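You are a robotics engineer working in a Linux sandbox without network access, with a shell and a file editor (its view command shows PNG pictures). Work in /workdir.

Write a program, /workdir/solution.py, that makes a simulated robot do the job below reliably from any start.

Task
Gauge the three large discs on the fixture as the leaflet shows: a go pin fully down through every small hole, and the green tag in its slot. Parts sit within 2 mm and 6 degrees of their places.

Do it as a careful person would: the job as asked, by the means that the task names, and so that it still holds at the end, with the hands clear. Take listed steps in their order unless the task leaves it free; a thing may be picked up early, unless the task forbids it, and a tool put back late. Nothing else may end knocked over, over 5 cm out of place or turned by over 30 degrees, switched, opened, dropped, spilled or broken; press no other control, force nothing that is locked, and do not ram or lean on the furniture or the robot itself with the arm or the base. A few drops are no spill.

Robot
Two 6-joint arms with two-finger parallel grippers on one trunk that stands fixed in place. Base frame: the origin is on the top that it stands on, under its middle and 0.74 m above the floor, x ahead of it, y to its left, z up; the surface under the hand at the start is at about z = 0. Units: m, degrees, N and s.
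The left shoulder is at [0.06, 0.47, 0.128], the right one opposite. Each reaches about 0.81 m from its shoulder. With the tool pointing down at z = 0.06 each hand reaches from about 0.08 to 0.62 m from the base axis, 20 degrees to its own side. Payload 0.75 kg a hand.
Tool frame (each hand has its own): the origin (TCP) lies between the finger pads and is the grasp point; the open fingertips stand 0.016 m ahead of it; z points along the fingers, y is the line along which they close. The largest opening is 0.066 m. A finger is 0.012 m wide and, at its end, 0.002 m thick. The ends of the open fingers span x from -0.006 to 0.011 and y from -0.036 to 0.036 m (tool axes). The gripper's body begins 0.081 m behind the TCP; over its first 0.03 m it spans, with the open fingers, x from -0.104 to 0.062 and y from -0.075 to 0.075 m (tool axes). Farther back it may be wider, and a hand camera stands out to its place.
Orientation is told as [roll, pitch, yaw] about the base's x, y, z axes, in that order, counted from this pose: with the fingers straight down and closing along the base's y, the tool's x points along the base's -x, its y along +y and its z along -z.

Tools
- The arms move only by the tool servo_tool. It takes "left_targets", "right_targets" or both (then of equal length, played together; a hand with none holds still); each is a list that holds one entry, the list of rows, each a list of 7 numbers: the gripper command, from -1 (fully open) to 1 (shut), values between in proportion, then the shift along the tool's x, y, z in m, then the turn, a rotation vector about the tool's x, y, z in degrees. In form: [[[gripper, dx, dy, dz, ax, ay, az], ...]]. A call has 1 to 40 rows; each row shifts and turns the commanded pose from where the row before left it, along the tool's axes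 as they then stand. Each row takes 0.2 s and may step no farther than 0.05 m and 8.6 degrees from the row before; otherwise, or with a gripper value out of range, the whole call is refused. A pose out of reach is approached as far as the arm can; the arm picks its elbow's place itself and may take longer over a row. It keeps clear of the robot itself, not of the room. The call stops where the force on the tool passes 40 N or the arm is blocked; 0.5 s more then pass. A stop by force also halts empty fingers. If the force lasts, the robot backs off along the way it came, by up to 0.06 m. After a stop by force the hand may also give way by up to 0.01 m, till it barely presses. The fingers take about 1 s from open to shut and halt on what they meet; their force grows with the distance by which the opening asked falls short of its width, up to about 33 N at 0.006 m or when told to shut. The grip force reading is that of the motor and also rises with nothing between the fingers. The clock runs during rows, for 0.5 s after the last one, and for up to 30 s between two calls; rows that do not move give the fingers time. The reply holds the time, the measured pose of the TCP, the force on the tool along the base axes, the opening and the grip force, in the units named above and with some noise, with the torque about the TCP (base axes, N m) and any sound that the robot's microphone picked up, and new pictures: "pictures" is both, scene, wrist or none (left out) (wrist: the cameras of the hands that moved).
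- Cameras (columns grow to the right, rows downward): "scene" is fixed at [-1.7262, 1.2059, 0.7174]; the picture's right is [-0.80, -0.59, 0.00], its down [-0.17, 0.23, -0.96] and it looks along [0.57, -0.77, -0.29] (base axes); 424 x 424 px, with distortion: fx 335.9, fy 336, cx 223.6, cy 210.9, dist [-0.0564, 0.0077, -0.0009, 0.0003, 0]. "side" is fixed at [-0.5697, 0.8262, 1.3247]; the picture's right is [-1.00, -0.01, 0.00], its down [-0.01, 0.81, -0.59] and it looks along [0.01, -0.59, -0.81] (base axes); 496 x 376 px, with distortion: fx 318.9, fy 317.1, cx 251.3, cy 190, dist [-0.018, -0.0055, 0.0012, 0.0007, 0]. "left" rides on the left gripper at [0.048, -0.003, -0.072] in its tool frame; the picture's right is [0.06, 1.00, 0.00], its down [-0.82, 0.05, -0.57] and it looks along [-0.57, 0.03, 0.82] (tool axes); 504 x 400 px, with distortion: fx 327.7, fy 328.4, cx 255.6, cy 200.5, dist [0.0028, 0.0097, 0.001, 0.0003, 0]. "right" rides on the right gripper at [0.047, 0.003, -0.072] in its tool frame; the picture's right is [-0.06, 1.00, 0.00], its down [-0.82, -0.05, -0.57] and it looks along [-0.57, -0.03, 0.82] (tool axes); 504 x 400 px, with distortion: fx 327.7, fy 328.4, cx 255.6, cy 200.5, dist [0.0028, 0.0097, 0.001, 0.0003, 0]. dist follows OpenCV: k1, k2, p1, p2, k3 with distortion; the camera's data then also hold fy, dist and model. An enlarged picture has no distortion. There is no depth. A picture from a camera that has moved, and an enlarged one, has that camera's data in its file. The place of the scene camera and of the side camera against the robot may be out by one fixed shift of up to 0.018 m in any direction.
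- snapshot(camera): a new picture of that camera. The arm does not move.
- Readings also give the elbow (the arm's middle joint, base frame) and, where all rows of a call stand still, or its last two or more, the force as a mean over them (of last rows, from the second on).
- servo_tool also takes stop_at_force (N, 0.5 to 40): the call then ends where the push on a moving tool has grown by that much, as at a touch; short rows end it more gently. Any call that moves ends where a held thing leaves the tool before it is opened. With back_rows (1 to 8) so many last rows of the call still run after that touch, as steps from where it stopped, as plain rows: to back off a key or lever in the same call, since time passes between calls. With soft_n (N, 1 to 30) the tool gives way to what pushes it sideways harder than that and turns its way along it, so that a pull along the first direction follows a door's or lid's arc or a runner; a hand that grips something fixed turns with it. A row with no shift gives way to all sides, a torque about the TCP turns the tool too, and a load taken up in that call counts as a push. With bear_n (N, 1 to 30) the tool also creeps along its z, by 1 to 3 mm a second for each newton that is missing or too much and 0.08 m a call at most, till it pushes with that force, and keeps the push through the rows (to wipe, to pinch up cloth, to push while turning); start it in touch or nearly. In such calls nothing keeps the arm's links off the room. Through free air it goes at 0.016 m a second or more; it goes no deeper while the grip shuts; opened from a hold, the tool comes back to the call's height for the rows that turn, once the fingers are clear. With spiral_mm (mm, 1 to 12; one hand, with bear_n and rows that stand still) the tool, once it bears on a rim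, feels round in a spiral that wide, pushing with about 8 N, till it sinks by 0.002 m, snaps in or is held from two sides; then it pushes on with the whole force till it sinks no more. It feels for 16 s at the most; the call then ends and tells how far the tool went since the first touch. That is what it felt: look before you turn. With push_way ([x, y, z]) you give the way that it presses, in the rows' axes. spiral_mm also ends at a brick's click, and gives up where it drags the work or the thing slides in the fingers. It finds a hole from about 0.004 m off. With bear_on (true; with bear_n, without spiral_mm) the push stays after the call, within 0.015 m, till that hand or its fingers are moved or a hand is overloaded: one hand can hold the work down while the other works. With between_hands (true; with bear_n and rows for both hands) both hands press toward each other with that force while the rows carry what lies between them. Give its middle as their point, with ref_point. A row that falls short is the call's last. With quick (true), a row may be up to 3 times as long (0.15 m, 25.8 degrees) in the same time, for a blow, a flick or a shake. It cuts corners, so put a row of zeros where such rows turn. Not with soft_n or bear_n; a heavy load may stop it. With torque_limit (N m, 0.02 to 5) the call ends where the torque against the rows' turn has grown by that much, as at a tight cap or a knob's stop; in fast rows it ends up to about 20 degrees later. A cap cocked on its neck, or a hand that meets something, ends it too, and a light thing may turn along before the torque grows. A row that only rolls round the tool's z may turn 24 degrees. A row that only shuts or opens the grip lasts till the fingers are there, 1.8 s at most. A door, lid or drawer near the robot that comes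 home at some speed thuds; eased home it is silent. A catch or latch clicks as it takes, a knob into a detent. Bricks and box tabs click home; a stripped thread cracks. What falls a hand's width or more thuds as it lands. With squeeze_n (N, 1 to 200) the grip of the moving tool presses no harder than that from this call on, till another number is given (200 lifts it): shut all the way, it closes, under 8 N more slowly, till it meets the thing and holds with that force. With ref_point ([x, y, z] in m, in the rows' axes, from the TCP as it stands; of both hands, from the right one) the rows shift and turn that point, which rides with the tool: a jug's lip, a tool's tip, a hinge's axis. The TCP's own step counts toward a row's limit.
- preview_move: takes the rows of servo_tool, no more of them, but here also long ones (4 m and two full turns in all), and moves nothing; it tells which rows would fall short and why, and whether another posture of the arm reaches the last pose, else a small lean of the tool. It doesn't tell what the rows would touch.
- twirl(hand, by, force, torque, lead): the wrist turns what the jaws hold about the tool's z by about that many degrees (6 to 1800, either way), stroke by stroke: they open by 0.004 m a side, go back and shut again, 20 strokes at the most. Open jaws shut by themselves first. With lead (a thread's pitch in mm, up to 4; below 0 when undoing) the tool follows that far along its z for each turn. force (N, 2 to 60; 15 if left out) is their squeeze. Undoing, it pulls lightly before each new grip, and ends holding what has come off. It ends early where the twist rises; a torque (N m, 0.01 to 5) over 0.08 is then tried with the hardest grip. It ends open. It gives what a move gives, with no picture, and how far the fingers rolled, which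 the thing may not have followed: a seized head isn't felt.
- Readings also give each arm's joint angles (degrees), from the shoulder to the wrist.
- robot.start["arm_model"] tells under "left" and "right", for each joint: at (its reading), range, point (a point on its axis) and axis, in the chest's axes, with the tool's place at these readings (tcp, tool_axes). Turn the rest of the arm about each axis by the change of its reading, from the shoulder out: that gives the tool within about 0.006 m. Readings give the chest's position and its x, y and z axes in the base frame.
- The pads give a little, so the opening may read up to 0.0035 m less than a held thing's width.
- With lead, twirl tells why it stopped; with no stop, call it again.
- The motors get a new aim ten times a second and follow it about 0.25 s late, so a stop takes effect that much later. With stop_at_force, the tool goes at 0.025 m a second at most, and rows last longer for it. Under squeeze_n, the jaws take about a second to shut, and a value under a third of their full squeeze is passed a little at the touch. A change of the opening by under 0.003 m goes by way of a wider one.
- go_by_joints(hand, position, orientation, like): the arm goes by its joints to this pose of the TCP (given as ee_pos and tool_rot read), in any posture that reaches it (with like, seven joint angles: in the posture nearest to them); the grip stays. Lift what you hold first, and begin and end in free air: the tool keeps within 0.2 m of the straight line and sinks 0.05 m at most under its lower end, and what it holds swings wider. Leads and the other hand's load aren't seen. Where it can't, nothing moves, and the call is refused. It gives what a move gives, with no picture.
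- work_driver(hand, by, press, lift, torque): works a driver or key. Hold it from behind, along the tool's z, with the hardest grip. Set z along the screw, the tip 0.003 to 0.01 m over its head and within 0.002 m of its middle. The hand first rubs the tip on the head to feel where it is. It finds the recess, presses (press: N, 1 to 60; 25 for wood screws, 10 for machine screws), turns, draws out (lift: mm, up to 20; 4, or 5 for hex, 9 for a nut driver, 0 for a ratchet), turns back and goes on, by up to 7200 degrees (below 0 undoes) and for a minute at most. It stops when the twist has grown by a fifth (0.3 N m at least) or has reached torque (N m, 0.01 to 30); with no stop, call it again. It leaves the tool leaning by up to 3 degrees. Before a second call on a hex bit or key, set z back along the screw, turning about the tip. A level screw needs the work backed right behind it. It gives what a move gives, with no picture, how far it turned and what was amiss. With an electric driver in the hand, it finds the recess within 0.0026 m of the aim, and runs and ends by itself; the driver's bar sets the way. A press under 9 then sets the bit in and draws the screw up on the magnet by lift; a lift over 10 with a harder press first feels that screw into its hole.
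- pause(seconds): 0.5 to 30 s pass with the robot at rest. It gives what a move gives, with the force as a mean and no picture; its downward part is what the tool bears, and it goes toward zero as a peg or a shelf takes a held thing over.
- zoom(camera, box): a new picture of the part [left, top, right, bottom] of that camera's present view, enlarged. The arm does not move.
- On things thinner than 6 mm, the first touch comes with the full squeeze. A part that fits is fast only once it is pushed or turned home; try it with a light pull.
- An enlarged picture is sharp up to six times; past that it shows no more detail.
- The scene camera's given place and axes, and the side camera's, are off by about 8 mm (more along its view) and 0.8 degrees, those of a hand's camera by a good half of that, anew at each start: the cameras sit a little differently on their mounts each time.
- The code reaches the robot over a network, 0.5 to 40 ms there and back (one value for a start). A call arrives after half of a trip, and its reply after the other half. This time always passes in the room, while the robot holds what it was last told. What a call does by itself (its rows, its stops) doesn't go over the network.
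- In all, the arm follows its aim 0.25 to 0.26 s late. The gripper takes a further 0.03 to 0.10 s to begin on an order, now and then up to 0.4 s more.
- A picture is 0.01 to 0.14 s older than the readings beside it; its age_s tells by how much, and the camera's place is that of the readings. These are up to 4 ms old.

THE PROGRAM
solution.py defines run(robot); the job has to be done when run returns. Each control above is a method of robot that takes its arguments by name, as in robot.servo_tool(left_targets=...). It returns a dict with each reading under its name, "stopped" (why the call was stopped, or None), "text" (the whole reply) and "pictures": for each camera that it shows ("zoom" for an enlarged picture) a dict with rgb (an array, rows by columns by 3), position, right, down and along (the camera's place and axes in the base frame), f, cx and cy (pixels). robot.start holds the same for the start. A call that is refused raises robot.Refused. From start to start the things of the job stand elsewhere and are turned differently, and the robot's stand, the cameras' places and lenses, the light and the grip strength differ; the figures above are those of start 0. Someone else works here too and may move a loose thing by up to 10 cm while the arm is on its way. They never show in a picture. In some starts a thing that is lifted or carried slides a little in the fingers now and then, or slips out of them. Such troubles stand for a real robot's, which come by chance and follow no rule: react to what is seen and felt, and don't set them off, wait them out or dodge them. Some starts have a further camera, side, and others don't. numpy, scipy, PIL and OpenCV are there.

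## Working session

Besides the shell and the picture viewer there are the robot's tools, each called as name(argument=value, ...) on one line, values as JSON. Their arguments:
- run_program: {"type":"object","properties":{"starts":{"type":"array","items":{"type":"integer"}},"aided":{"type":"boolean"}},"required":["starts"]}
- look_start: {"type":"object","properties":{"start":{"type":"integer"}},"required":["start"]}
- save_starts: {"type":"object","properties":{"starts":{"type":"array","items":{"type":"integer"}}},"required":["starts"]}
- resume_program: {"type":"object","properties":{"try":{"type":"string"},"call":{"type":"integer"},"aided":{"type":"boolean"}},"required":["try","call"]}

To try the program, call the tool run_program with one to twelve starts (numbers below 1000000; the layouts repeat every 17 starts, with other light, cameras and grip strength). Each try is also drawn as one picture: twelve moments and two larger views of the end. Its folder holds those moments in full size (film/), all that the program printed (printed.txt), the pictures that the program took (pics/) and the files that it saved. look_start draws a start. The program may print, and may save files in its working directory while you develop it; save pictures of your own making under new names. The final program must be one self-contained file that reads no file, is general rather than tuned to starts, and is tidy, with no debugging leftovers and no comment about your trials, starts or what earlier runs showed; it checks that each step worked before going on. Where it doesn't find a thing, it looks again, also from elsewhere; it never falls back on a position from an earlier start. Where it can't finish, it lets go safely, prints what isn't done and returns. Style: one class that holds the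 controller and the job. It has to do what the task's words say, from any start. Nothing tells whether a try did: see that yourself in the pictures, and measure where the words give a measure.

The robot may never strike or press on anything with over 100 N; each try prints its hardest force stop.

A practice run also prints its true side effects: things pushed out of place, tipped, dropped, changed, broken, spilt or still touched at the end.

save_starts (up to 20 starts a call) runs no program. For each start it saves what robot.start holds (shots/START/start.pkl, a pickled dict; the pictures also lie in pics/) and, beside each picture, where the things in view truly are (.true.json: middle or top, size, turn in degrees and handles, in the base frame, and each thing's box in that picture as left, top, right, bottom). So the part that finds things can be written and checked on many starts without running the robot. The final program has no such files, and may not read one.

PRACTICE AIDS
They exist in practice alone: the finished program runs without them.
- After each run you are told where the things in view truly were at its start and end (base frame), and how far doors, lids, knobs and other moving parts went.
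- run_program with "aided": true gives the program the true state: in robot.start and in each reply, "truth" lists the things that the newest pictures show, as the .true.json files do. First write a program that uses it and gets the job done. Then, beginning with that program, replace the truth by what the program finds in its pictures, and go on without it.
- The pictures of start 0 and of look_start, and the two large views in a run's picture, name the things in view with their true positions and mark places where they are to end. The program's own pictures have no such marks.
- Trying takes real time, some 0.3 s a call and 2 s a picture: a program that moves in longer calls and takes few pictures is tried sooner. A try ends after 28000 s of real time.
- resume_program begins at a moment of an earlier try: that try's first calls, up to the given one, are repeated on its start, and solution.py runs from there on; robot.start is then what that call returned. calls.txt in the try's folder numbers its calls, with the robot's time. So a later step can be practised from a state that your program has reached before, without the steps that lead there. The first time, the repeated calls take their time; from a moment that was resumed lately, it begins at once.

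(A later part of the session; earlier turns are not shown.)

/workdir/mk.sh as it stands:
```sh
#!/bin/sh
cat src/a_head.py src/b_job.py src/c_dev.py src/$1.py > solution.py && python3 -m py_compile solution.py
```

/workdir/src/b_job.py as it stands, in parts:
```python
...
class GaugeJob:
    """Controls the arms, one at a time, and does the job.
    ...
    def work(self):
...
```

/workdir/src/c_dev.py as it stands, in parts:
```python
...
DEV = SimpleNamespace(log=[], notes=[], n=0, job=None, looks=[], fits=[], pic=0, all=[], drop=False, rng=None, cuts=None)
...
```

resume_program(try="038_start1025", call=209, aided=true)

```text
start 1025: the program ran to its end; ended at 493 s after 103 calls; force stops 0; side effects: none; picture: runs/041_start1025/film.png
truly, at the start (base frame, m): gauged tag middle [0.293, 0.259, 0.041], turned -83.0 degrees; large flange disc middle [0.21, 0.328, 0.027], turned -31.0 degrees; go pin middle [0.303, -0.257, 0.03], turned -99.0 degrees; go pin middle [0.297, -0.292, 0.03], turned -99.0 degrees; go pin middle [0.291, -0.328, 0.03], turned -99.0 degrees; large flange disc middle [0.219, 0.248, 0.027], turned 32.0 degrees; go pin middle [0.338, -0.263, 0.03], turned -99.0 degrees; go pin middle [0.333, -0.298, 0.03], turned -99.0 degrees; go pin middle [0.327, -0.334, 0.03], turned -99.0 degrees; large flange disc middle [0.284, 0.337, 0.027], turned -75.0 degrees; go pin middle [0.374, -0.268, 0.03], turned -99.0 degrees; go pin middle [0.368, -0.304, 0.03], turned -99.0 degrees; go pin middle [0.362, -0.339, 0.03], turned -99.0 degrees; gauge fixture middle [0.308, -0.01, 0.02], turned -90.0 degrees; leaflet middle [0.566, 0.0, 0.133], turned -99.0 degrees; pin rack middle [0.333, -0.298, 0.009], turned -99.0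 degrees
truly, at the end (base frame, m): gauged tag middle [0.293, 0.259, 0.041], turned -83.0 degrees; large flange disc middle [0.308, 0.02, 0.035], turned 120.0 degrees; go pin middle [0.303, -0.257, 0.03], turned -99.0 degrees; large flange disc middle [0.219, 0.248, 0.027], turned 32.0 degrees; go pin middle [0.338, -0.263, 0.03], turned -99.0 degrees; go pin middle [0.333, -0.298, 0.03], turned -99.0 degrees; large flange disc middle [0.308, 0.1, 0.035], turned -120.0 degrees; go pin middle [0.374, -0.268, 0.03], turned -99.0 degrees; go pin middle [0.368, -0.304, 0.03], turned -99.0 degrees; go pin middle [0.362, -0.339, 0.03], turned -99.0 degrees; disc stand middle [0.249, 0.292, 0.016], turned -83.0 degrees; pin rack middle [0.333, -0.298, 0.009], turned -99.0 degrees; gearbox cover middle [0.283, 0.635, 0.008], turned -86.0 degrees; ring gear middle [0.278, 0.78, 0.009], turned -84.0 degrees; gauge fixture middle [0.308, -0.01, 0.02], turned -90.0 degrees
Done: three discs, nine pins and the tag are seated.
tries 6
calls 103 pictures 33 time 492.5
```

```bash
cd /workdir && cat src/a_head.py src/b_job.py > final_3.py && awk 'length>120{print FILENAME": "FNR}' final_3.py; cat src/e0.py; ./mk.sh e0; df -h /workdir | tail -n 1
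```

```text
def experiment(self):
    self.work()
    print("tries", [p.tries for p in self.parts])
/dev/vda        252G  7.9G   74G  10% /
```

run_program(starts=[2000,2001,2002,2003,2004,2005,2006,2007,2008,2009,2010,2011], aided=true)

```text
start 2000: the program ran to its end; ended at 608 s after 504 calls; force stops 0; side effects: none; picture: runs/042_start2000/film.png
truly, at the start (base frame, m): gauged tag middle [0.217, 0.283, 0.041], turned -92.0 degrees; leaflet middle [0.404, 0.073, 0.133], turned -91.0 degrees; gauge fixture middle [0.158, -0.01, 0.02], turned -90.0 degrees; disc stand middle [0.178, 0.322, 0.016], turned -92.0 degrees
truly, at the end (base frame, m): gauged tag middle [0.168, -0.122, 0.048], turned -90.0 degrees; large flange disc middle [0.158, 0.02, 0.035], turned -120.0 degrees; go pin middle [0.174, -0.06, 0.044], turned -79.0 degrees; large flange disc middle [0.158, -0.06, 0.035], turned 0.0 degrees; go pin middle [0.15, -0.046, 0.044], turned -20.0 degrees; go pin middle [0.15, -0.073, 0.044], turned -69.0 degrees; go pin middle [0.15, 0.007, 0.044], turned -160.0 degrees; disc stand middle [0.179, 0.322, 0.016], turned -92.0 degrees; pin rack middle [0.063, -0.269, 0.009], turned -91.0 degrees; leaflet middle [0.404, 0.073, 0.133], turned -91.0 degrees; ring gear middle [0.228, 0.78, 0.009], turned -98.0 degrees; ring gear middle [0.128, 0.78, 0.009], turned -84.0 degrees; gauge fixture middle [0.158, -0.01, 0.02], turned -90.0 degrees
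Done: three discs, nine pins and the tag are seated.
tries [3, 2, 2, 2, 3, 2, 2, 2, 3, 2, 2, 2, 2]
calls 504 pictures 119 time 608.3

start 2001: the program ran to its end; ended at 699 s after 568 calls; force stops 0; side effects: none; picture: runs/042_start2001/film.png
truly, at the start (base frame, m): gauged tag middle [0.074, 0.2, 0.041], turned -123.0 degrees; large flange disc middle [0.01, 0.239, 0.027], turned -8.0 degrees; pin rack middle [0.128, -0.314, 0.009], turned -82.0 degrees; ring gear middle [0.228, 0.73, 0.009], turned -98.0 degrees; gauge fixture middle [0.158, -0.06, 0.02], turned -90.0 degrees; ring gear middle [0.128, 0.73, 0.009], turned -84.0 degrees; leaflet middle [0.414, 0.053, 0.133], turned -99.0 degrees
truly, at the end (base frame, m): gauged tag middle [0.168, -0.173, 0.048], turned -90.0 degrees; large flange disc middle [0.158, -0.03, 0.035], turned -120.0 degrees; go pin middle [0.15, -0.044, 0.044], turned -69.0 degrees; large flange disc middle [0.158, -0.11, 0.035], turned -1.0 degrees; go pin middle [0.174, -0.11, 0.044], turned 21.0 degrees; go pin middle [0.15, -0.124, 0.044], turned -120.0 degrees; go pin middle [0.15, -0.096, 0.044], turned -41.0 degrees; pin rack middle [0.129, -0.313, 0.009], turned -81.0 degrees; disc stand middle [0.061, 0.254, 0.016], turned -123.0 degrees; ring gear middle [0.228, 0.73, 0.009], turned -98.0 degrees; ring gear middle [0.128, 0.73, 0.009], turned -84.0 degrees; gauge fixture middle [0.158, -0.06, 0.02], turned -90.0 degrees; leaflet middle [0.414, 0.053, 0.133], turned -99.0 degrees
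Done: three discs, nine pins and the tag are seated.
tries [5, 4, 2, 2, 3, 2, 2, 2, 3, 2, 2, 2, 3]
calls 568 pictures 139 time 699.3

start 2002: the program ran to its end; ended at 654 s after 518 calls; force stops 0; side effects: none; picture: runs/042_start2002/film.png
truly, at the start (base frame, m): gauged tag middle [0.23, 0.218, 0.041], turned -84.0 degrees; large flange disc middle [0.147, 0.287, 0.027], turned -32.0 degrees; go pin middle [0.251, -0.322, 0.03], turned -94.0 degrees; large flange disc middle [0.156, 0.208, 0.027], turned 31.0 degrees; go pin middle [0.287, -0.325, 0.03], turned -94.0 degrees; large flange disc middle [0.222, 0.295, 0.027], turned -76.0 degrees; go pin middle [0.323, -0.328, 0.03], turned -94.0 degrees; gauge fixture middle [0.258, -0.06, 0.02], turned -90.0 degrees; leaflet middle [0.478, 0.038, 0.133], turned -102.0 degrees; pin rack middle [0.285, -0.361, 0.009], turned -94.0 degrees; disc stand middle [0.187, 0.251, 0.016], turned -84.0 degrees
truly, at the end (base frame, m): gauged tag middle [0.268, -0.173, 0.048], turned -90.0 degrees; large flange disc middle [0.258, -0.03, 0.035], turned 0.0 degrees; go pin middle [0.25, -0.016, 0.044], turned -20.0 degrees; go pin middle [0.274, 0.05, 0.044], turned -14.0 degrees; go pin middle [0.25, 0.063, 0.044], turned -65.0 degrees; large flange disc middle [0.258, -0.11, 0.035], turned 0.0 degrees; go pin middle [0.25, -0.096, 0.044], turned -20.0 degrees; go pin middle [0.274, -0.03, 0.044], turned -21.0 degrees; go pin middle [0.25, 0.036, 0.044], turned -71.0 degrees; large flange disc middle [0.258, 0.05, 0.035], turned -120.0 degrees; go pin middle [0.25, -0.124, 0.044], turned -101.0 degrees; go pin middle [0.274, -0.11, 0.044], turned -50.0 degrees; go pin middle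 [0.25, -0.043, 0.044], turned -80.0 degrees; pin rack middle [0.285, -0.361, 0.009], turned -94.0 degrees; disc stand middle [0.187, 0.251, 0.016], turned -84.0 degrees; gearbox cover middle [0.233, 0.585, 0.008], turned -86.0 degrees
Done: three discs, nine pins and the tag are seated.
tries [3, 2, 2, 2, 3, 2, 2, 2, 3, 2, 2, 2, 2]
calls 518 pictures 120 time 654.5

start 2003: the program ran to its end; ended at 631 s after 507 calls; force stops 0; side effects: none; picture: runs/042_start2003/film.png
truly, at the start (base frame, m): gauged tag middle [0.256, 0.317, 0.041], turned -99.0 degrees; large flange disc middle [0.193, 0.405, 0.027], turned -47.0 degrees; large flange disc middle [0.181, 0.326, 0.027], turned 16.0 degrees; large flange disc middle [0.268, 0.394, 0.027], turned -91.0 degrees; go pin middle [0.3, -0.219, 0.03], turned -95.0 degrees; go pin middle [0.297, -0.255, 0.03], turned -95.0 degrees; go pin middle [0.293, -0.29, 0.03], turned -95.0 degrees; leaflet middle [0.437, 0.062, 0.133], turned -88.0 degrees; pin rack middle [0.261, -0.251, 0.009], turned -95.0 degrees; gauge fixture middle [0.158, 0.04, 0.02], turned -90.0 degrees; disc stand middle [0.222, 0.36, 0.016], turned -99.0 degrees
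truly, at the end (base frame, m): gauged tag middle [0.168, -0.074, 0.048], turned -90.0 degrees; large flange disc middle [0.158, 0.07, 0.035], turned -120.0 degrees; go pin middle [0.15, 0.057, 0.044], turned -49.0 degrees; large flange disc middle [0.158, -0.01, 0.035], turned 0.0 degrees; go pin middle [0.174, -0.01, 0.044], turned 0.0 degrees; go pin middle [0.174, 0.07, 0.044], turned 1.0 degrees; large flange disc middle [0.158, 0.15, 0.035], turned -120.0 degrees; go pin middle [0.15, -0.023, 0.044], turned -99.0 degrees; go pin middle [0.15, 0.004, 0.044], turned -70.0 degrees; disc stand middle [0.222, 0.36, 0.016], turned -99.0 degrees; pin rack middle [0.261, -0.251, 0.009], turned -96.0 degrees; thumb nut middle [0.228, 0.655, 0.008], turned -90.0 degrees; gearbox cover middle [0.133, 0.685, 0.008], turned -86.0 degrees; gauge fixture middle [0.158, 0.04, 0.02], turned -90.0 degrees; leaflet middle [0.437, 0.062, 0.133], turned -88.0 degrees
Done: three discs, nine pins and the tag are seated.
tries [3, 2, 2, 2, 3, 2, 2, 2, 3, 2, 2, 2, 2]
calls 507 pictures 120 time 631.0

start 2004: the program ran to its end; ended at 580 s after 485 calls; force stops 0; side effects: none; picture: runs/042_start2004/film.png
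truly, at the start (base frame, m): gauged tag middle [0.232, 0.272, 0.041], turned -86.0 degrees; large flange disc middle [0.151, 0.345, 0.027], turned -34.0 degrees; large flange disc middle [0.157, 0.265, 0.027], turned 29.0 degrees; large flange disc middle [0.226, 0.35, 0.027], turned -78.0 degrees; leaflet middle [0.461, -0.048, 0.133], turned -80.0 degrees; gauge fixture middle [0.258, -0.01, 0.02], turned -90.0 degrees; disc stand middle [0.189, 0.307, 0.016], turned -86.0 degrees; pin rack middle [0.152, -0.237, 0.009], turned -92.0 degrees
truly, at the end (base frame, m): gauged tag middle [0.268, -0.123, 0.048], turned -90.0 degrees; large flange disc middle [0.258, 0.02, 0.035], turned 0.0 degrees; go pin middle [0.25, -0.046, 0.044], turned -49.0 degrees; large flange disc middle [0.258, -0.06, 0.035], turned 0.0 degrees; go pin middle [0.274, -0.06, 0.044], turned -11.0 degrees; large flange disc middle [0.258, 0.1, 0.035], turned -120.0 degrees; go pin middle [0.25, -0.074, 0.044], turned -99.0 degrees; go pin middle [0.25, 0.007, 0.044], turned -120.0 degrees; disc stand middle [0.189, 0.307, 0.016], turned -86.0 degrees; pin rack middle [0.153, -0.238, 0.009], turned -91.0 degrees; gearbox cover middle [0.233, 0.635, 0.008], turned -86.0 degrees; ring gear middle [0.228, 0.78, 0.009], turned -84.0 degrees; ring gear middle [0.328, 0.78, 0.009], turned -98.0 degrees; gauge fixture middle [0.258, -0.01, 0.02], turned -90.0 degrees
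Done: three discs, nine pins and the tag are seated.
tries [3, 2, 2, 2, 3, 2, 2, 2, 3, 2, 2, 2, 2]
calls 485 pictures 119 time 579.7

start 2005: the program ran to its end; ended at 649 s after 519 calls; force stops 0; side effects: none; picture: runs/042_start2005/film.png
truly, at the start (base frame, m): gauged tag middle [0.111, 0.266, 0.041], turned -67.0 degrees; large flange disc middle [0.012, 0.309, 0.027], turned -15.0 degrees; large flange disc middle [0.042, 0.235, 0.027], turned 48.0 degrees; large flange disc middle [0.081, 0.338, 0.027], turned -59.0 degrees; leaflet middle [0.396, -0.018, 0.133], turned -99.0 degrees; pin rack middle [0.089, -0.273, 0.009], turned -116.0 degrees; gearbox cover middle [0.083, 0.635, 0.008], turned -86.0 degrees; ring gear middle [0.178, 0.78, 0.009], turned -98.0 degrees; disc stand middle [0.059, 0.285, 0.016], turned -67.0 degrees
truly, at the end (base frame, m): gauged tag middle [0.118, -0.123, 0.048], turned -90.0 degrees; large flange disc middle [0.108, 0.02, 0.035], turned 0.0 degrees; go pin middle [0.1, -0.073, 0.044], turned -89.0 degrees; go pin middle [0.1, 0.007, 0.044], turned -10.0 degrees; large flange disc middle [0.108, -0.06, 0.035], turned 119.0 degrees; go pin middle [0.124, -0.06, 0.044], turned -119.0 degrees; large flange disc middle [0.108, 0.1, 0.035], turned 0.0 degrees; go pin middle [0.1, -0.046, 0.044], turned -120.0 degrees; pin rack middle [0.091, -0.271, 0.009], turned -115.0 degrees; disc stand middle [0.06, 0.286, 0.016], turned -67.0 degrees; gearbox cover middle [0.083, 0.635, 0.008], turned -86.0 degrees; ring gear middle [0.178, 0.78, 0.009], turned -98.0 degrees; leaflet middle [0.396, -0.018, 0.133], turned -99.0 degrees; ring gear middle [0.078, 0.78, 0.009], turned -84.0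 degrees
Done: three discs, nine pins and the tag are seated.
tries [3, 2, 2, 2, 3, 2, 2, 2, 3, 2, 2, 2, 3]
calls 519 pictures 124 time 649.4

start 2006: the program ran to its end; ended at 675 s after 535 calls; force stops 0; side effects: none; picture: runs/042_start2006/film.png
truly, at the start (base frame, m): gauged tag middle [0.199, 0.208, 0.041], turned -102.0 degrees; large flange disc middle [0.142, 0.3, 0.027], turned -50.0 degrees; go pin middle [0.218, -0.299, 0.03], turned -124.0 degrees; go pin middle [0.197, -0.328, 0.03], turned -124.0 degrees; go pin middle [0.177, -0.358, 0.03], turned -124.0 degrees; large flange disc middle [0.125, 0.221, 0.027], turned 13.0 degrees; go pin middle [0.247, -0.319, 0.03], turned -124.0 degrees; go pin middle [0.227, -0.349, 0.03], turned -124.0 degrees; go pin middle [0.207, -0.378, 0.03], turned -124.0 degrees; large flange disc middle [0.215, 0.284, 0.027], turned -94.0 degrees; go pin middle [0.277, -0.339, 0.03], turned -124.0 degrees; go pin middle [0.257, -0.369, 0.03], turned -124.0 degrees; go pin middle [0.236, -0.399, 0.03], turned -124.0 degrees; thumb nut middle [0.278, 0.555, 0.008], turned -90.0 degrees; gearbox cover middle [0.183, 0.585, 0.008], turned -86.0 degrees; leaflet middle [0.463, -0.185, 0.133], turned -92.0 degrees
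truly, at the end (base frame, m): gauged tag middle [0.218, -0.173, 0.048], turned -90.0 degrees; large flange disc middle [0.208, -0.03, 0.035], turned -120.0 degrees; go pin middle [0.2, -0.096, 0.044], turned -61.0 degrees; go pin middle [0.2, -0.016, 0.044], turned -8.0 degrees; go pin middle [0.2, 0.064, 0.044], turned -89.0 degrees; large flange disc middle [0.208, -0.11, 0.035], turned 0.0 degrees; go pin middle [0.224, -0.11, 0.044], turned -21.0 degrees; go pin middle [0.224, -0.03, 0.044], turned -30.0 degrees; go pin middle [0.224, 0.05, 0.044], turned -40.0 degrees; large flange disc middle [0.208, 0.05, 0.035], turned -120.0 degrees; go pin middle [0.2, -0.123, 0.044], turned -70.0 degrees; go pin middle [0.2, -0.044, 0.044], turned -134.0 degrees; go pin middle [0.2, 0.036, 0.044], turned -150.0 degrees; pin rack middle [0.226, -0.349, 0.009], turned -125.0 degrees; disc stand middle [0.168, 0.253, 0.016], turned -102.0 degrees; thumb nut middle [0.278, 0.555, 0.008], turned -90.0 degrees
Done: three discs, nine pins and the tag are seated.
tries [3, 2, 2, 2, 3, 2, 2, 2, 3, 3, 2, 2, 2]
calls 535 pictures 124 time 675.5

start 2007: the program ran to its end; ended at 727 s after 547 calls; force stops 0; side effects: none; picture: runs/042_start2007/film.png
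truly, at the start (base frame, m): gauged tag middle [0.31, 0.251, 0.041], turned -76.0 degrees; large flange disc middle [0.219, 0.308, 0.027], turned -24.0 degrees; go pin middle [0.248, -0.256, 0.03], turned -68.0 degrees; go pin middle [0.261, -0.289, 0.03], turned -68.0 degrees; go pin middle [0.275, -0.323, 0.03], turned -68.0 degrees; large flange disc middle [0.238, 0.231, 0.027], turned 39.0 degrees; go pin middle [0.282, -0.242, 0.03], turned -68.0 degrees; go pin middle [0.295, -0.276, 0.03], turned -68.0 degrees; go pin middle [0.308, -0.309, 0.03], turned -68.0 degrees; large flange disc middle [0.291, 0.327, 0.027], turned -68.0 degrees; go pin middle [0.315, -0.229, 0.03], turned -68.0 degrees; go pin middle [0.328, -0.263, 0.03], turned -68.0 degrees; go pin middle [0.342, -0.296, 0.03], turned -68.0 degrees; leaflet middle [0.513, -0.001, 0.133], turned -95.0 degrees; gauge fixture middle [0.258, -0.01, 0.02], turned -90.0 degrees; pin rack middle [0.295, -0.276, 0.009], turned -68.0 degrees
truly, at the end (base frame, m): gauged tag middle [0.268, -0.123, 0.048], turned -90.0 degrees; large flange disc middle [0.258, 0.02, 0.035], turned 0.0 degrees; large flange disc middle [0.258, -0.06, 0.035], turned 0.0 degrees; go pin middle [0.25, 0.007, 0.044], turned -30.0 degrees; large flange disc middle [0.258, 0.1, 0.035], turned -120.0 degrees; go pin middle [0.25, -0.073, 0.044], turned -61.0 degrees; go pin middle [0.274, -0.06, 0.044], turned -20.0 degrees; go pin middle [0.25, -0.046, 0.044], turned -46.0 degrees; pin rack middle [0.295, -0.276, 0.009], turned -68.0 degrees; disc stand middle [0.262, 0.278, 0.016], turned -76.0 degrees; gearbox cover middle [0.233, 0.635, 0.008], turned -86.0 degrees; ring gear middle [0.228, 0.78, 0.009], turned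 -84.0 degrees; gauge fixture middle [0.258, -0.01, 0.02], turned -90.0 degrees; ring gear middle [0.328, 0.78, 0.009], turned -98.0 degrees
Done: three discs, nine pins and the tag are seated.
tries [3, 2, 2, 2, 3, 2, 2, 2, 8, 2, 2, 2, 2]
calls 547 pictures 137 time 726.6

start 2008: the program ran to its end; ended at 690 s after 550 calls; force stops 0; side effects: none; picture: runs/042_start2008/film.png
truly, at the start (base frame, m): gauged tag middle [0.338, 0.274, 0.041], turned -80.0 degrees; large flange disc middle [0.25, 0.338, 0.027], turned -28.0 degrees; large flange disc middle [0.265, 0.259, 0.027], turned 35.0 degrees; large flange disc middle [0.324, 0.351, 0.027], turned -72.0 degrees; pin rack middle [0.206, -0.269, 0.009], turned -98.0 degrees; gauge fixture middle [0.308, -0.01, 0.02], turned -90.0 degrees; leaflet middle [0.564, 0.083, 0.133], turned -92.0 degrees; disc stand middle [0.292, 0.305, 0.016], turned -80.0 degrees
truly, at the end (base frame, m): gauged tag middle [0.318, -0.124, 0.048], turned -90.0 degrees; large flange disc middle [0.308, 0.02, 0.035], turned -120.0 degrees; go pin middle [0.3, -0.046, 0.044], turned -30.0 degrees; large flange disc middle [0.308, -0.06, 0.035], turned 0.0 degrees; go pin middle [0.324, -0.06, 0.044], turned -8.0 degrees; large flange disc middle [0.308, 0.1, 0.035], turned -120.0 degrees; go pin middle [0.3, -0.073, 0.044], turned -50.0 degrees; go pin middle [0.3, 0.006, 0.044], turned -110.0 degrees; pin rack middle [0.207, -0.27, 0.009], turned -98.0 degrees; disc stand middle [0.292, 0.304, 0.016], turned -80.0 degrees; gearbox cover middle [0.283, 0.635, 0.008], turned -86.0 degrees; thumb nut middle [0.378, 0.605, 0.008], turned -90.0 degrees; thumb nut middle [0.378, 0.67, 0.008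], turned -90.0 degrees; ring gear middle [0.278, 0.78, 0.009], turned -84.0 degrees; gauge fixture middle [0.308, -0.01, 0.02], turned -90.0 degrees; ring gear middle [0.378, 0.78, 0.009], turned -98.0 degrees
Done: three discs, nine pins and the tag are seated.
tries [3, 2, 2, 2, 3, 2, 2, 2, 3, 2, 2, 2, 3]
calls 550 pictures 123 time 690.4

start 2009: the program ran to its end; ended at 596 s after 499 calls; force stops 0; side effects: none; picture: runs/042_start2009/film.png
truly, at the start (base frame, m): gauged tag middle [0.259, 0.241, 0.041], turned -84.0 degrees; large flange disc middle [0.177, 0.311, 0.027], turned -32.0 degrees; go pin middle [0.296, -0.275, 0.03], turned -99.0 degrees; go pin middle [0.291, -0.311, 0.03], turned -99.0 degrees; go pin middle [0.285, -0.346, 0.03], turned -99.0 degrees; go pin middle [0.332, -0.281, 0.03], turned -99.0 degrees; go pin middle [0.326, -0.316, 0.03], turned -99.0 degrees; go pin middle [0.321, -0.352, 0.03], turned -99.0 degrees; large flange disc middle [0.252, 0.318, 0.027], turned -76.0 degrees; go pin middle [0.367, -0.286, 0.03], turned -99.0 degrees; go pin middle [0.362, -0.322, 0.03], turned -99.0 degrees; go pin middle [0.356, -0.357, 0.03], turned -99.0 degrees; leaflet middle [0.489, 0.081, 0.133], turned -80.0 degrees; gauge fixture middle [0.258, -0.01, 0.02], turned -90.0 degrees; pin rack middle [0.326, -0.316, 0.009], turned -99.0 degrees; disc stand middle [0.216, 0.274, 0.016], turned -84.0 degrees
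truly, at the end (base frame, m): gauged tag middle [0.268, -0.123, 0.048], turned -90.0 degrees; large flange disc middle [0.258, 0.02, 0.035], turned 0.0 degrees; large flange disc middle [0.258, -0.06, 0.035], turned 0.0 degrees; go pin middle [0.25, -0.046, 0.044], turned -10.0 degrees; large flange disc middle [0.258, 0.1, 0.035], turned -120.0 degrees; go pin middle [0.25, -0.073, 0.044], turned -39.0 degrees; go pin middle [0.274, -0.06, 0.044], turned -61.0 degrees; go pin middle [0.25, 0.007, 0.044], turned -69.0 degrees; disc stand middle [0.217, 0.274, 0.016], turned -84.0 degrees; pin rack middle [0.327, -0.316, 0.009], turned -99.0 degrees; thumb nut middle [0.328, 0.605, 0.008], turned -90.0 degrees; gearbox cover middle [0.233, 0.635, 0.008], turned -86.0 degrees; thumb nut middle [0.328, 0.67, 0.008], turned -90.0 degrees; ring gear middle [0.228, 0.78, 0.009], turned -84.0 degrees; gauge fixture middle [0.258, -0.01, 0.02], turned -90.0 degrees; ring gear middle [0.328, 0.78, 0.009], turned -98.0 degrees
Done: three discs, nine pins and the tag are seated.
tries [3, 2, 2, 2, 3, 2, 2, 2, 3, 2, 2, 2, 2]
calls 499 pictures 118 time 595.8

start 2010: the program ran to its end; ended at 698 s after 571 calls; force stops 0; side effects: none; picture: runs/042_start2010/film.png
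truly, at the start (base frame, m): gauged tag middle [0.251, 0.26, 0.041], turned -94.0 degrees; large flange disc middle [0.181, 0.343, 0.027], turned -42.0 degrees; large flange disc middle [0.176, 0.264, 0.027], turned 21.0 degrees; large flange disc middle [0.256, 0.338, 0.027], turned -86.0 degrees; leaflet middle [0.495, 0.11, 0.133], turned -97.0 degrees; gauge fixture middle [0.308, 0.04, 0.02], turned -90.0 degrees; pin rack middle [0.183, -0.244, 0.009], turned -125.0 degrees; disc stand middle [0.214, 0.301, 0.016], turned -94.0 degrees
truly, at the end (base frame, m): gauged tag middle [0.318, -0.072, 0.048], turned -90.0 degrees; large flange disc middle [0.308, 0.07, 0.035], turned -120.0 degrees; go pin middle [0.3, -0.023, 0.044], turned -151.0 degrees; go pin middle [0.3, 0.057, 0.044], turned -91.0 degrees; large flange disc middle [0.308, -0.01, 0.035], turned 0.0 degrees; go pin middle [0.324, -0.01, 0.044], turned -130.0 degrees; large flange disc middle [0.308, 0.15, 0.035], turned -120.0 degrees; go pin middle [0.3, 0.004, 0.044], turned -130.0 degrees; disc stand middle [0.214, 0.301, 0.016], turned -94.0 degrees; pin rack middle [0.184, -0.244, 0.009], turned -124.0 degrees; gearbox cover middle [0.283, 0.685, 0.008], turned -86.0 degrees; thumb nut middle [0.378, 0.655, 0.008], turned -90.0 degrees; thumb nut middle [0.378, 0.72, 0.008], turned -90.0 degrees; leaflet middle [0.495, 0.11, 0.133], turned -97.0 degrees; gauge fixture middle [0.308, 0.04, 0.02], turned -90.0 degrees
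Done: three discs, nine pins and the tag are seated.
tries [3, 2, 2, 2, 3, 2, 2, 2, 5, 2, 2, 2, 3]
calls 571 pictures 131 time 697.6

start 2011: the program ran to its end; ended at 651 s after 512 calls; force stops 0; side effects: none; picture: runs/042_start2011/film.png
truly, at the start (base frame, m): gauged tag middle [0.293, 0.259, 0.041], turned -83.0 degrees; large flange disc middle [0.21, 0.328, 0.027], turned -31.0 degrees; go pin middle [0.303, -0.257, 0.03], turned -99.0 degrees; go pin middle [0.297, -0.292, 0.03], turned -99.0 degrees; go pin middle [0.291, -0.328, 0.03], turned -99.0 degrees; large flange disc middle [0.219, 0.248, 0.027], turned 32.0 degrees; go pin middle [0.338, -0.263, 0.03], turned -99.0 degrees; go pin middle [0.333, -0.298, 0.03], turned -99.0 degrees; go pin middle [0.327, -0.334, 0.03], turned -99.0 degrees; large flange disc middle [0.284, 0.337, 0.027], turned -75.0 degrees; go pin middle [0.374, -0.268, 0.03], turned -99.0 degrees; go pin middle [0.368, -0.304, 0.03], turned -99.0 degrees; go pin middle [0.362, -0.339, 0.03], turned -99.0 degrees; gauge fixture middle [0.308, -0.01, 0.02], turned -90.0 degrees; leaflet middle [0.566, 0.0, 0.133], turned -99.0 degrees; pin rack middle [0.333, -0.298, 0.009], turned -99.0 degrees
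truly, at the end (base frame, m): gauged tag middle [0.318, -0.123, 0.048], turned -90.0 degrees; large flange disc middle [0.308, 0.02, 0.035], turned -120.0 degrees; go pin middle [0.324, 0.02, 0.044], turned -10.0 degrees; go pin middle [0.324, 0.1, 0.044], turned -10.0 degrees; go pin middle [0.3, 0.114, 0.044], turned -2.0 degrees; large flange disc middle [0.308, -0.06, 0.035], turned 0.0 degrees; go pin middle [0.3, -0.046, 0.044], turned -41.0 degrees; go pin middle [0.3, 0.034, 0.044], turned -49.0 degrees; go pin middle [0.3, 0.087, 0.044], turned -92.0 degrees; large flange disc middle [0.308, 0.1, 0.035], turned -120.0 degrees; go pin middle [0.3, -0.074, 0.044], turned -91.0 degrees; go pin middle [0.324, -0.06, 0.044], turned -61.0 degrees; go pin middle [0.3, 0.007, 0.044], turned -90.0 degrees; disc stand middle [0.249, 0.293, 0.016], turned -83.0 degrees; pin rack middle [0.335, -0.296, 0.009], turned -100.0 degrees; gearbox cover middle [0.283, 0.635, 0.008], turned -86.0 degrees
Done: three discs, nine pins and the tag are seated.
tries [3, 2, 2, 2, 3, 2, 2, 2, 3, 2, 2, 2, 2]
calls 512 pictures 120 time 650.8
```

```bash
cd /workdir && grep -hE "STOPPED|SEARCH|LAY |FAILED" runs/042*/notes.txt | sed -E "s/'(experiment|spied|_|<lambda>|advance|glide|drive|work)',? ?//g" | cut -c1-150; grep -h "measure tag" runs/042*/notes.txt | sed -E "s/ +/ /g" | cut -c1-100; cat > src/e16.py <<'E'


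DROPS = ("disc 1", "pin 2", "disc 2", "pin 6", "disc 3", "tag 1")


def experiment(self):
    dropped = set()
    old = GaugeJob.put
    def put(self, part):
        if part.name in DROPS and part.name not in dropped:
            dropped.add(part.name); DEV.drop = True
        return old(self, part)
    GaugeJob.put = put
    self.work()
    print("tries", [p.tries for p in self.parts])
E
./mk.sh e16
```

```text
[329 p80] SEARCH disc 3
[351 p89] STOPPED ['put', 'insert', 'travel', 'move', ] stopped in row 7 (left hand): the held thing left the tool; the commanded pose is now the meas
[352 p89] SEARCH disc 3
[502 p119] measure tag 1 True 84 [0.95 0.59 0.32 0.32] 0.95 [ 0.2 0.2 -0.2 0.1 -0.1 0.3]
[566 p139] measure tag 1 True 85 [0.97 0.78 0.33 0.36] 0.97 [ 0.1 0.1 0.2 -0.4 -0.3 0.3]
[516 p120] measure tag 1 True 70 [0.83 0.68 0.34 0.35] 0.83 [ 0. -0. 0.1 0. -0. 0.5]
[505 p120] measure tag 1 True 77 [0.88 0.6 0.34 0.33] 0.88 [ 0.1 -0.2 0.2 -0. -0. 0.2]
[483 p119] measure tag 1 True 84 [0.95 0.64 0.38 0.48] 0.95 [ 0.1 0. -0. -0.3 -0. 0.3]
[517 p124] measure tag 1 True 86 [0.98 0.65 0.36 0.39] 0.98 [ 0. -0.1 0. -0.4 0. 0.2]
[533 p124] measure tag 1 True 70 [0.85 0.67 0.33 0.58] 0.85 [-0.1 -0.1 0.1 0.1 0.1 0.5]
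[545 p137] measure tag 1 True 83 [0.94 0.6 0.36 0.41] 0.94 [ 0.2 0.1 -0.1 0.4 0. 0.8]
[548 p123] measure tag 1 True 80 [0.91 0.61 0.32 0.34] 0.91 [ 0. -0.1 0.4 0.1 -0.1 0.8]
[497 p118] measure tag 1 True 83 [0.94 0.67 0.36 0.45] 0.94 [-0.1 -0.2 0.2 0.2 -0.1 0.7]
[569 p131] measure tag 1 True 85 [0.97 0.63 0.42 0.37] 0.97 [ 0.1 0.1 -0.1 0.1 -0.2 0.3]
[510 p120] measure tag 1 True 85 [0.97 0.59 0.39 0.41] 0.97 [ 0.1 0. 0. -0.1 -0.2 0.3]
```

run_program(starts=[2000,2002,2004,2006,2008,2010], aided=true)

```text
start 2000: the program ran to its end; ended at 2525 s after 1584 calls; force stops 0; side effects: none; picture: runs/043_start2000/film.png
truly, at the start (base frame, m): gauged tag middle [0.217, 0.283, 0.041], turned -92.0 degrees; leaflet middle [0.404, 0.073, 0.133], turned -91.0 degrees; gauge fixture middle [0.158, -0.01, 0.02], turned -90.0 degrees; disc stand middle [0.178, 0.322, 0.016], turned -92.0 degrees
truly, at the end (base frame, m): gauged tag middle [0.257, 0.117, 0.001], turned -92.0 degrees; disc stand middle [0.178, 0.322, 0.016], turned -92.0 degrees; pin rack middle [0.064, -0.271, 0.009], turned -91.0 degrees; leaflet middle [0.404, 0.073, 0.133], turned -91.0 degrees; ring gear middle [0.228, 0.78, 0.009], turned -98.0 degrees; ring gear middle [0.128, 0.78, 0.009], turned -84.0 degrees; gauge fixture middle [0.158, -0.01, 0.02], turned -90.0 degrees
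Stopped: tag 1 could not be seated. Not done: tag 1.
tries [12, 2, 5, 2, 7, 2, 2, 8, 6, 2, 4, 4, 60]
calls 1584 pictures 450 time 2525.0

start 2002: the program ran to its end; ended at 2005 s after 1379 calls; force stops 0; side effects: none; picture: runs/043_start2002/film.png
truly, at the start (base frame, m): gauged tag middle [0.23, 0.218, 0.041], turned -84.0 degrees; large flange disc middle [0.147, 0.287, 0.027], turned -32.0 degrees; go pin middle [0.251, -0.322, 0.03], turned -94.0 degrees; large flange disc middle [0.156, 0.208, 0.027], turned 31.0 degrees; go pin middle [0.287, -0.325, 0.03], turned -94.0 degrees; large flange disc middle [0.222, 0.295, 0.027], turned -76.0 degrees; go pin middle [0.323, -0.328, 0.03], turned -94.0 degrees; gauge fixture middle [0.258, -0.06, 0.02], turned -90.0 degrees; leaflet middle [0.478, 0.038, 0.133], turned -102.0 degrees; pin rack middle [0.285, -0.361, 0.009], turned -94.0 degrees; disc stand middle [0.187, 0.251, 0.016], turned -84.0 degrees
truly, at the end (base frame, m): gauged tag middle [0.268, -0.172, 0.048], turned 90.0 degrees; large flange disc middle [0.258, -0.03, 0.035], turned 0.0 degrees; go pin middle [0.25, -0.016, 0.044], turned -24.0 degrees; go pin middle [0.25, -0.123, 0.044], turned -106.0 degrees; go pin middle [0.25, 0.064, 0.044], turned -21.0 degrees; large flange disc middle [0.258, -0.11, 0.035], turned 0.0 degrees; go pin middle [0.25, -0.096, 0.044], turned -4.0 degrees; go pin middle [0.274, -0.03, 0.044], turned -12.0 degrees; go pin middle [0.25, 0.036, 0.044], turned -63.0 degrees; large flange disc middle [0.258, 0.05, 0.035], turned -120.0 degrees; go pin middle [0.274, 0.05, 0.044], turned 11.0 degrees; go pin middle [0.25, -0.044, 0.044], turned -79.0 degrees; go pin middle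 [0.274, -0.11, 0.044], turned -95.0 degrees; pin rack middle [0.289, -0.362, 0.009], turned -95.0 degrees; disc stand middle [0.187, 0.251, 0.016], turned -84.0 degrees; thumb nut middle [0.328, 0.555, 0.008], turned -90.0 degrees
Done: three discs, nine pins and the tag are seated.
tries [7, 2, 5, 2, 6, 2, 2, 5, 6, 3, 2, 2, 56]
calls 1379 pictures 341 time 2004.8

start 2004: the program ran to its end; ended at 1760 s after 1047 calls; force stops 0; side effects: none; picture: runs/043_start2004/film.png
truly, at the start (base frame, m): gauged tag middle [0.232, 0.272, 0.041], turned -86.0 degrees; large flange disc middle [0.151, 0.345, 0.027], turned -34.0 degrees; large flange disc middle [0.157, 0.265, 0.027], turned 29.0 degrees; large flange disc middle [0.226, 0.35, 0.027], turned -78.0 degrees; leaflet middle [0.461, -0.048, 0.133], turned -80.0 degrees; gauge fixture middle [0.258, -0.01, 0.02], turned -90.0 degrees; disc stand middle [0.189, 0.307, 0.016], turned -86.0 degrees; pin rack middle [0.152, -0.237, 0.009], turned -92.0 degrees
truly, at the end (base frame, m): gauged tag middle [0.232, 0.272, 0.041], turned -86.0 degrees; large flange disc middle [0.258, 0.02, 0.035], turned 0.0 degrees; large flange disc middle [0.157, 0.265, 0.027], turned 29.0 degrees; go pin middle [0.153, -0.202, 0.03], turned -91.0 degrees; go pin middle [0.175, -0.205, 0.023], turned -6.0 degrees; large flange disc middle [0.258, 0.1, 0.035], turned -120.0 degrees; go pin middle [0.202, -0.146, 0.006], turned 175.0 degrees; disc stand middle [0.189, 0.307, 0.016], turned -86.0 degrees; pin rack middle [0.152, -0.238, 0.009], turned -91.0 degrees; gearbox cover middle [0.233, 0.635, 0.008], turned -86.0 degrees; ring gear middle [0.228, 0.78, 0.009], turned -84.0 degrees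; ring gear middle [0.328, 0.78, 0.009], turned -98.0 degrees; gauge fixture middle [0.258, -0.01, 0.02], turned -90.0 degrees; leaflet middle [0.461, -0.048, 0.133], turned -80.0 degrees
Stopped: pin 6 could not be seated. Not done: pin 6, disc 3, pin 7, pin 8, pin 9, tag 1.
tries [6, 2, 5, 2, 6, 2, 2, 60, 0, 0, 0, 0, 0]
calls 1047 pictures 298 time 1760.0

start 2006: the program ran to its end; ended at 1425 s after 773 calls; force stops 0; side effects: none; picture: runs/043_start2006/film.png
truly, at the start (base frame, m): gauged tag middle [0.199, 0.208, 0.041], turned -102.0 degrees; large flange disc middle [0.142, 0.3, 0.027], turned -50.0 degrees; go pin middle [0.218, -0.299, 0.03], turned -124.0 degrees; go pin middle [0.197, -0.328, 0.03], turned -124.0 degrees; go pin middle [0.177, -0.358, 0.03], turned -124.0 degrees; large flange disc middle [0.125, 0.221, 0.027], turned 13.0 degrees; go pin middle [0.247, -0.319, 0.03], turned -124.0 degrees; go pin middle [0.227, -0.349, 0.03], turned -124.0 degrees; go pin middle [0.207, -0.378, 0.03], turned -124.0 degrees; large flange disc middle [0.215, 0.284, 0.027], turned -94.0 degrees; go pin middle [0.277, -0.339, 0.03], turned -124.0 degrees; go pin middle [0.257, -0.369, 0.03], turned -124.0 degrees; go pin middle [0.236, -0.399, 0.03], turned -124.0 degrees; thumb nut middle [0.278, 0.555, 0.008], turned -90.0 degrees; gearbox cover middle [0.183, 0.585, 0.008], turned -86.0 degrees; leaflet middle [0.463, -0.185, 0.133], turned -92.0 degrees
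truly, at the end (base frame, m): gauged tag middle [0.199, 0.208, 0.041], turned -102.0 degrees; large flange disc middle [0.142, 0.3, 0.027], turned -50.0 degrees; go pin middle [0.218, -0.298, 0.03], turned -125.0 degrees; go pin middle [0.197, -0.328, 0.03], turned -125.0 degrees; go pin middle [0.2, 0.063, 0.044], turned -69.0 degrees; large flange disc middle [0.125, 0.221, 0.027], turned 13.0 degrees; go pin middle [0.248, -0.319, 0.03], turned -125.0 degrees; go pin middle [0.227, -0.348, 0.03], turned -125.0 degrees; go pin middle [0.202, -0.078, 0.023], turned 136.0 degrees; large flange disc middle [0.208, 0.05, 0.035], turned -120.0 degrees; go pin middle [0.277, -0.339, 0.03], turned -125.0 degrees; go pin middle [0.257, -0.369, 0.03], turned -125.0 degrees; go pin middle [0.236, -0.398, 0.03], turned -125.0 degrees; pin rack middle [0.227, -0.348, 0.009], turned -125.0 degrees; thumb nut middle [0.278, 0.555, 0.008], turned -90.0 degrees; disc stand middle [0.168, 0.253, 0.016], turned -102.0 degrees
Stopped: pin 2 could not be seated. Not done: pin 2, pin 3, disc 2, pin 4, pin 5, pin 6, disc 3, pin 7, pin 8, pin 9, tag 1.
tries [6, 2, 60, 0, 0, 0, 0, 0, 0, 0, 0, 0, 0]
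calls 773 pictures 242 time 1424.7

start 2008: the program ran to its end; ended at 1505 s after 842 calls; force stops 0; side effects: none; picture: runs/043_start2008/film.png
truly, at the start (base frame, m): gauged tag middle [0.338, 0.274, 0.041], turned -80.0 degrees; large flange disc middle [0.25, 0.338, 0.027], turned -28.0 degrees; large flange disc middle [0.265, 0.259, 0.027], turned 35.0 degrees; large flange disc middle [0.324, 0.351, 0.027], turned -72.0 degrees; pin rack middle [0.206, -0.269, 0.009], turned -98.0 degrees; gauge fixture middle [0.308, -0.01, 0.02], turned -90.0 degrees; leaflet middle [0.564, 0.083, 0.133], turned -92.0 degrees; disc stand middle [0.292, 0.305, 0.016], turned -80.0 degrees
truly, at the end (base frame, m): gauged tag middle [0.338, 0.274, 0.041], turned -80.0 degrees; large flange disc middle [0.25, 0.338, 0.027], turned -28.0 degrees; go pin middle [0.176, -0.228, 0.03], turned -98.0 degrees; go pin middle [0.171, -0.264, 0.03], turned -98.0 degrees; large flange disc middle [0.265, 0.259, 0.027], turned 35.0 degrees; go pin middle [0.212, -0.233, 0.03], turned -98.0 degrees; go pin middle [0.207, -0.269, 0.03], turned -98.0 degrees; go pin middle [0.256, -0.061, 0.006], turned -176.0 degrees; large flange disc middle [0.308, 0.1, 0.035], turned -121.0 degrees; go pin middle [0.247, -0.238, 0.03], turned -98.0 degrees; go pin middle [0.242, -0.274, 0.03], turned -98.0 degrees; go pin middle [0.238, -0.311, 0.03], turned -96.0 degrees; disc stand middle [0.292, 0.305, 0.016], turned -80.0 degrees; pin rack middle [0.207, -0.269, 0.009], turned -98.0 degrees; gearbox cover middle [0.283, 0.635, 0.008], turned -86.0 degrees; thumb nut middle [0.378, 0.605, 0.008], turned -90.0 degrees
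Stopped: pin 2 could not be seated. Not done: pin 2, pin 3, disc 2, pin 4, pin 5, pin 6, disc 3, pin 7, pin 8, pin 9, tag 1.
tries [6, 2, 60, 0, 0, 0, 0, 0, 0, 0, 0, 0, 0]
calls 842 pictures 240 time 1505.5

start 2010: the program ran to its end; ended at 1673 s after 1079 calls; force stops 0; side effects: none; picture: runs/043_start2010/film.png
truly, at the start (base frame, m): gauged tag middle [0.251, 0.26, 0.041], turned -94.0 degrees; large flange disc middle [0.181, 0.343, 0.027], turned -42.0 degrees; large flange disc middle [0.176, 0.264, 0.027], turned 21.0 degrees; large flange disc middle [0.256, 0.338, 0.027], turned -86.0 degrees; leaflet middle [0.495, 0.11, 0.133], turned -97.0 degrees; gauge fixture middle [0.308, 0.04, 0.02], turned -90.0 degrees; pin rack middle [0.183, -0.244, 0.009], turned -125.0 degrees; disc stand middle [0.214, 0.301, 0.016], turned -94.0 degrees
truly, at the end (base frame, m): gauged tag middle [0.318, -0.073, 0.048], turned 90.0 degrees; large flange disc middle [0.308, 0.07, 0.035], turned -120.0 degrees; go pin middle [0.324, -0.01, 0.044], turned -101.0 degrees; large flange disc middle [0.308, -0.01, 0.035], turned -1.0 degrees; go pin middle [0.3, 0.057, 0.044], turned -78.0 degrees; go pin middle [0.3, -0.024, 0.044], turned -18.0 degrees; large flange disc middle [0.308, 0.15, 0.035], turned -120.0 degrees; go pin middle [0.3, 0.004, 0.044], turned -117.0 degrees; disc stand middle [0.213, 0.302, 0.016], turned -94.0 degrees; pin rack middle [0.185, -0.244, 0.009], turned -124.0 degrees; gearbox cover middle [0.283, 0.685, 0.008], turned -86.0 degrees; thumb nut middle [0.378, 0.655, 0.008], turned -90.0 degrees; thumb nut middle [0.378, 0.72, 0.008], turned -90.0 degrees; leaflet middle [0.495, 0.11, 0.133],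 turned -97.0 degrees; gauge fixture middle [0.308, 0.04, 0.02], turned -90.0 degrees
Done: three discs, nine pins and the tag are seated.
tries [12, 2, 7, 2, 18, 2, 2, 5, 6, 2, 2, 8, 8]
calls 1079 pictures 273 time 1673.4
```

```bash
cd /workdir && cat src/a_head.py src/b_job.py > solution.py && python -m py_compile solution.py && cmp solution.py final_3.py; wc -l solution.py; cat nt.sh; ls; ls -d runs/043* 2>/dev/null; ls -d */043* 2>/dev/null
```

```text
1430 solution.py
#!/bin/sh
# nt.sh RUN from to [grep -v pattern]
awk -v a=$2 -v b=$3 '{n=substr($1,2)+0; if (n>=a && n<=b) print}' runs/$1/notes.txt | sed -E "s/ +/ /g; s/\[ /[/g; s/ trim .*//; s/ sd \[[^]]*\]//; s/'(experiment|spied|_|<lambda>|advance|glide|drive)',? ?//g" | grep -vE "${4:-zzzz}" | cut -c1-${W:-200}
__pycache__
base.py
drops.py
ed.py
fake.py
final_1.py
final_2.py
final_3.py
g1.py
g2.py
g3.py
g4.py
g4b.py
g5.py
g6.py
g7.py
geo.py
lag.py
mk.sh
mkresume.py
mont.py
my
nt.sh
off.py
pics
pl.py
runs
shots
show.py
sm.py
solution.py
src
start0
t1.py
t10.py
t11.py
t12.py
t13.py
t14.py
t15.py
t16.py
t17.py
t18.py
t19.py
t2.py
t20.py
t21.py
t22.py
t23.py
t24.py
t25.py
t26.py
t27.py
t28.py
t29.py
t3.py
t30.py
t31.py
t32.py
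t33.py
t34.py
t35.py
t36.py
t37.py
t38.py
t39.py
t4.py
t40.py
t41.py
t42.py
t5.py
t6.py
t7.py
t8.py
t9.py
runs/043_start2000
runs/043_start2002
runs/043_start2004
runs/043_start2006
runs/043_start2008
runs/043_start2010
runs/043_start2000
runs/043_start2002
runs/043_start2004
runs/043_start2006
runs/043_start2008
runs/043_start2010
```

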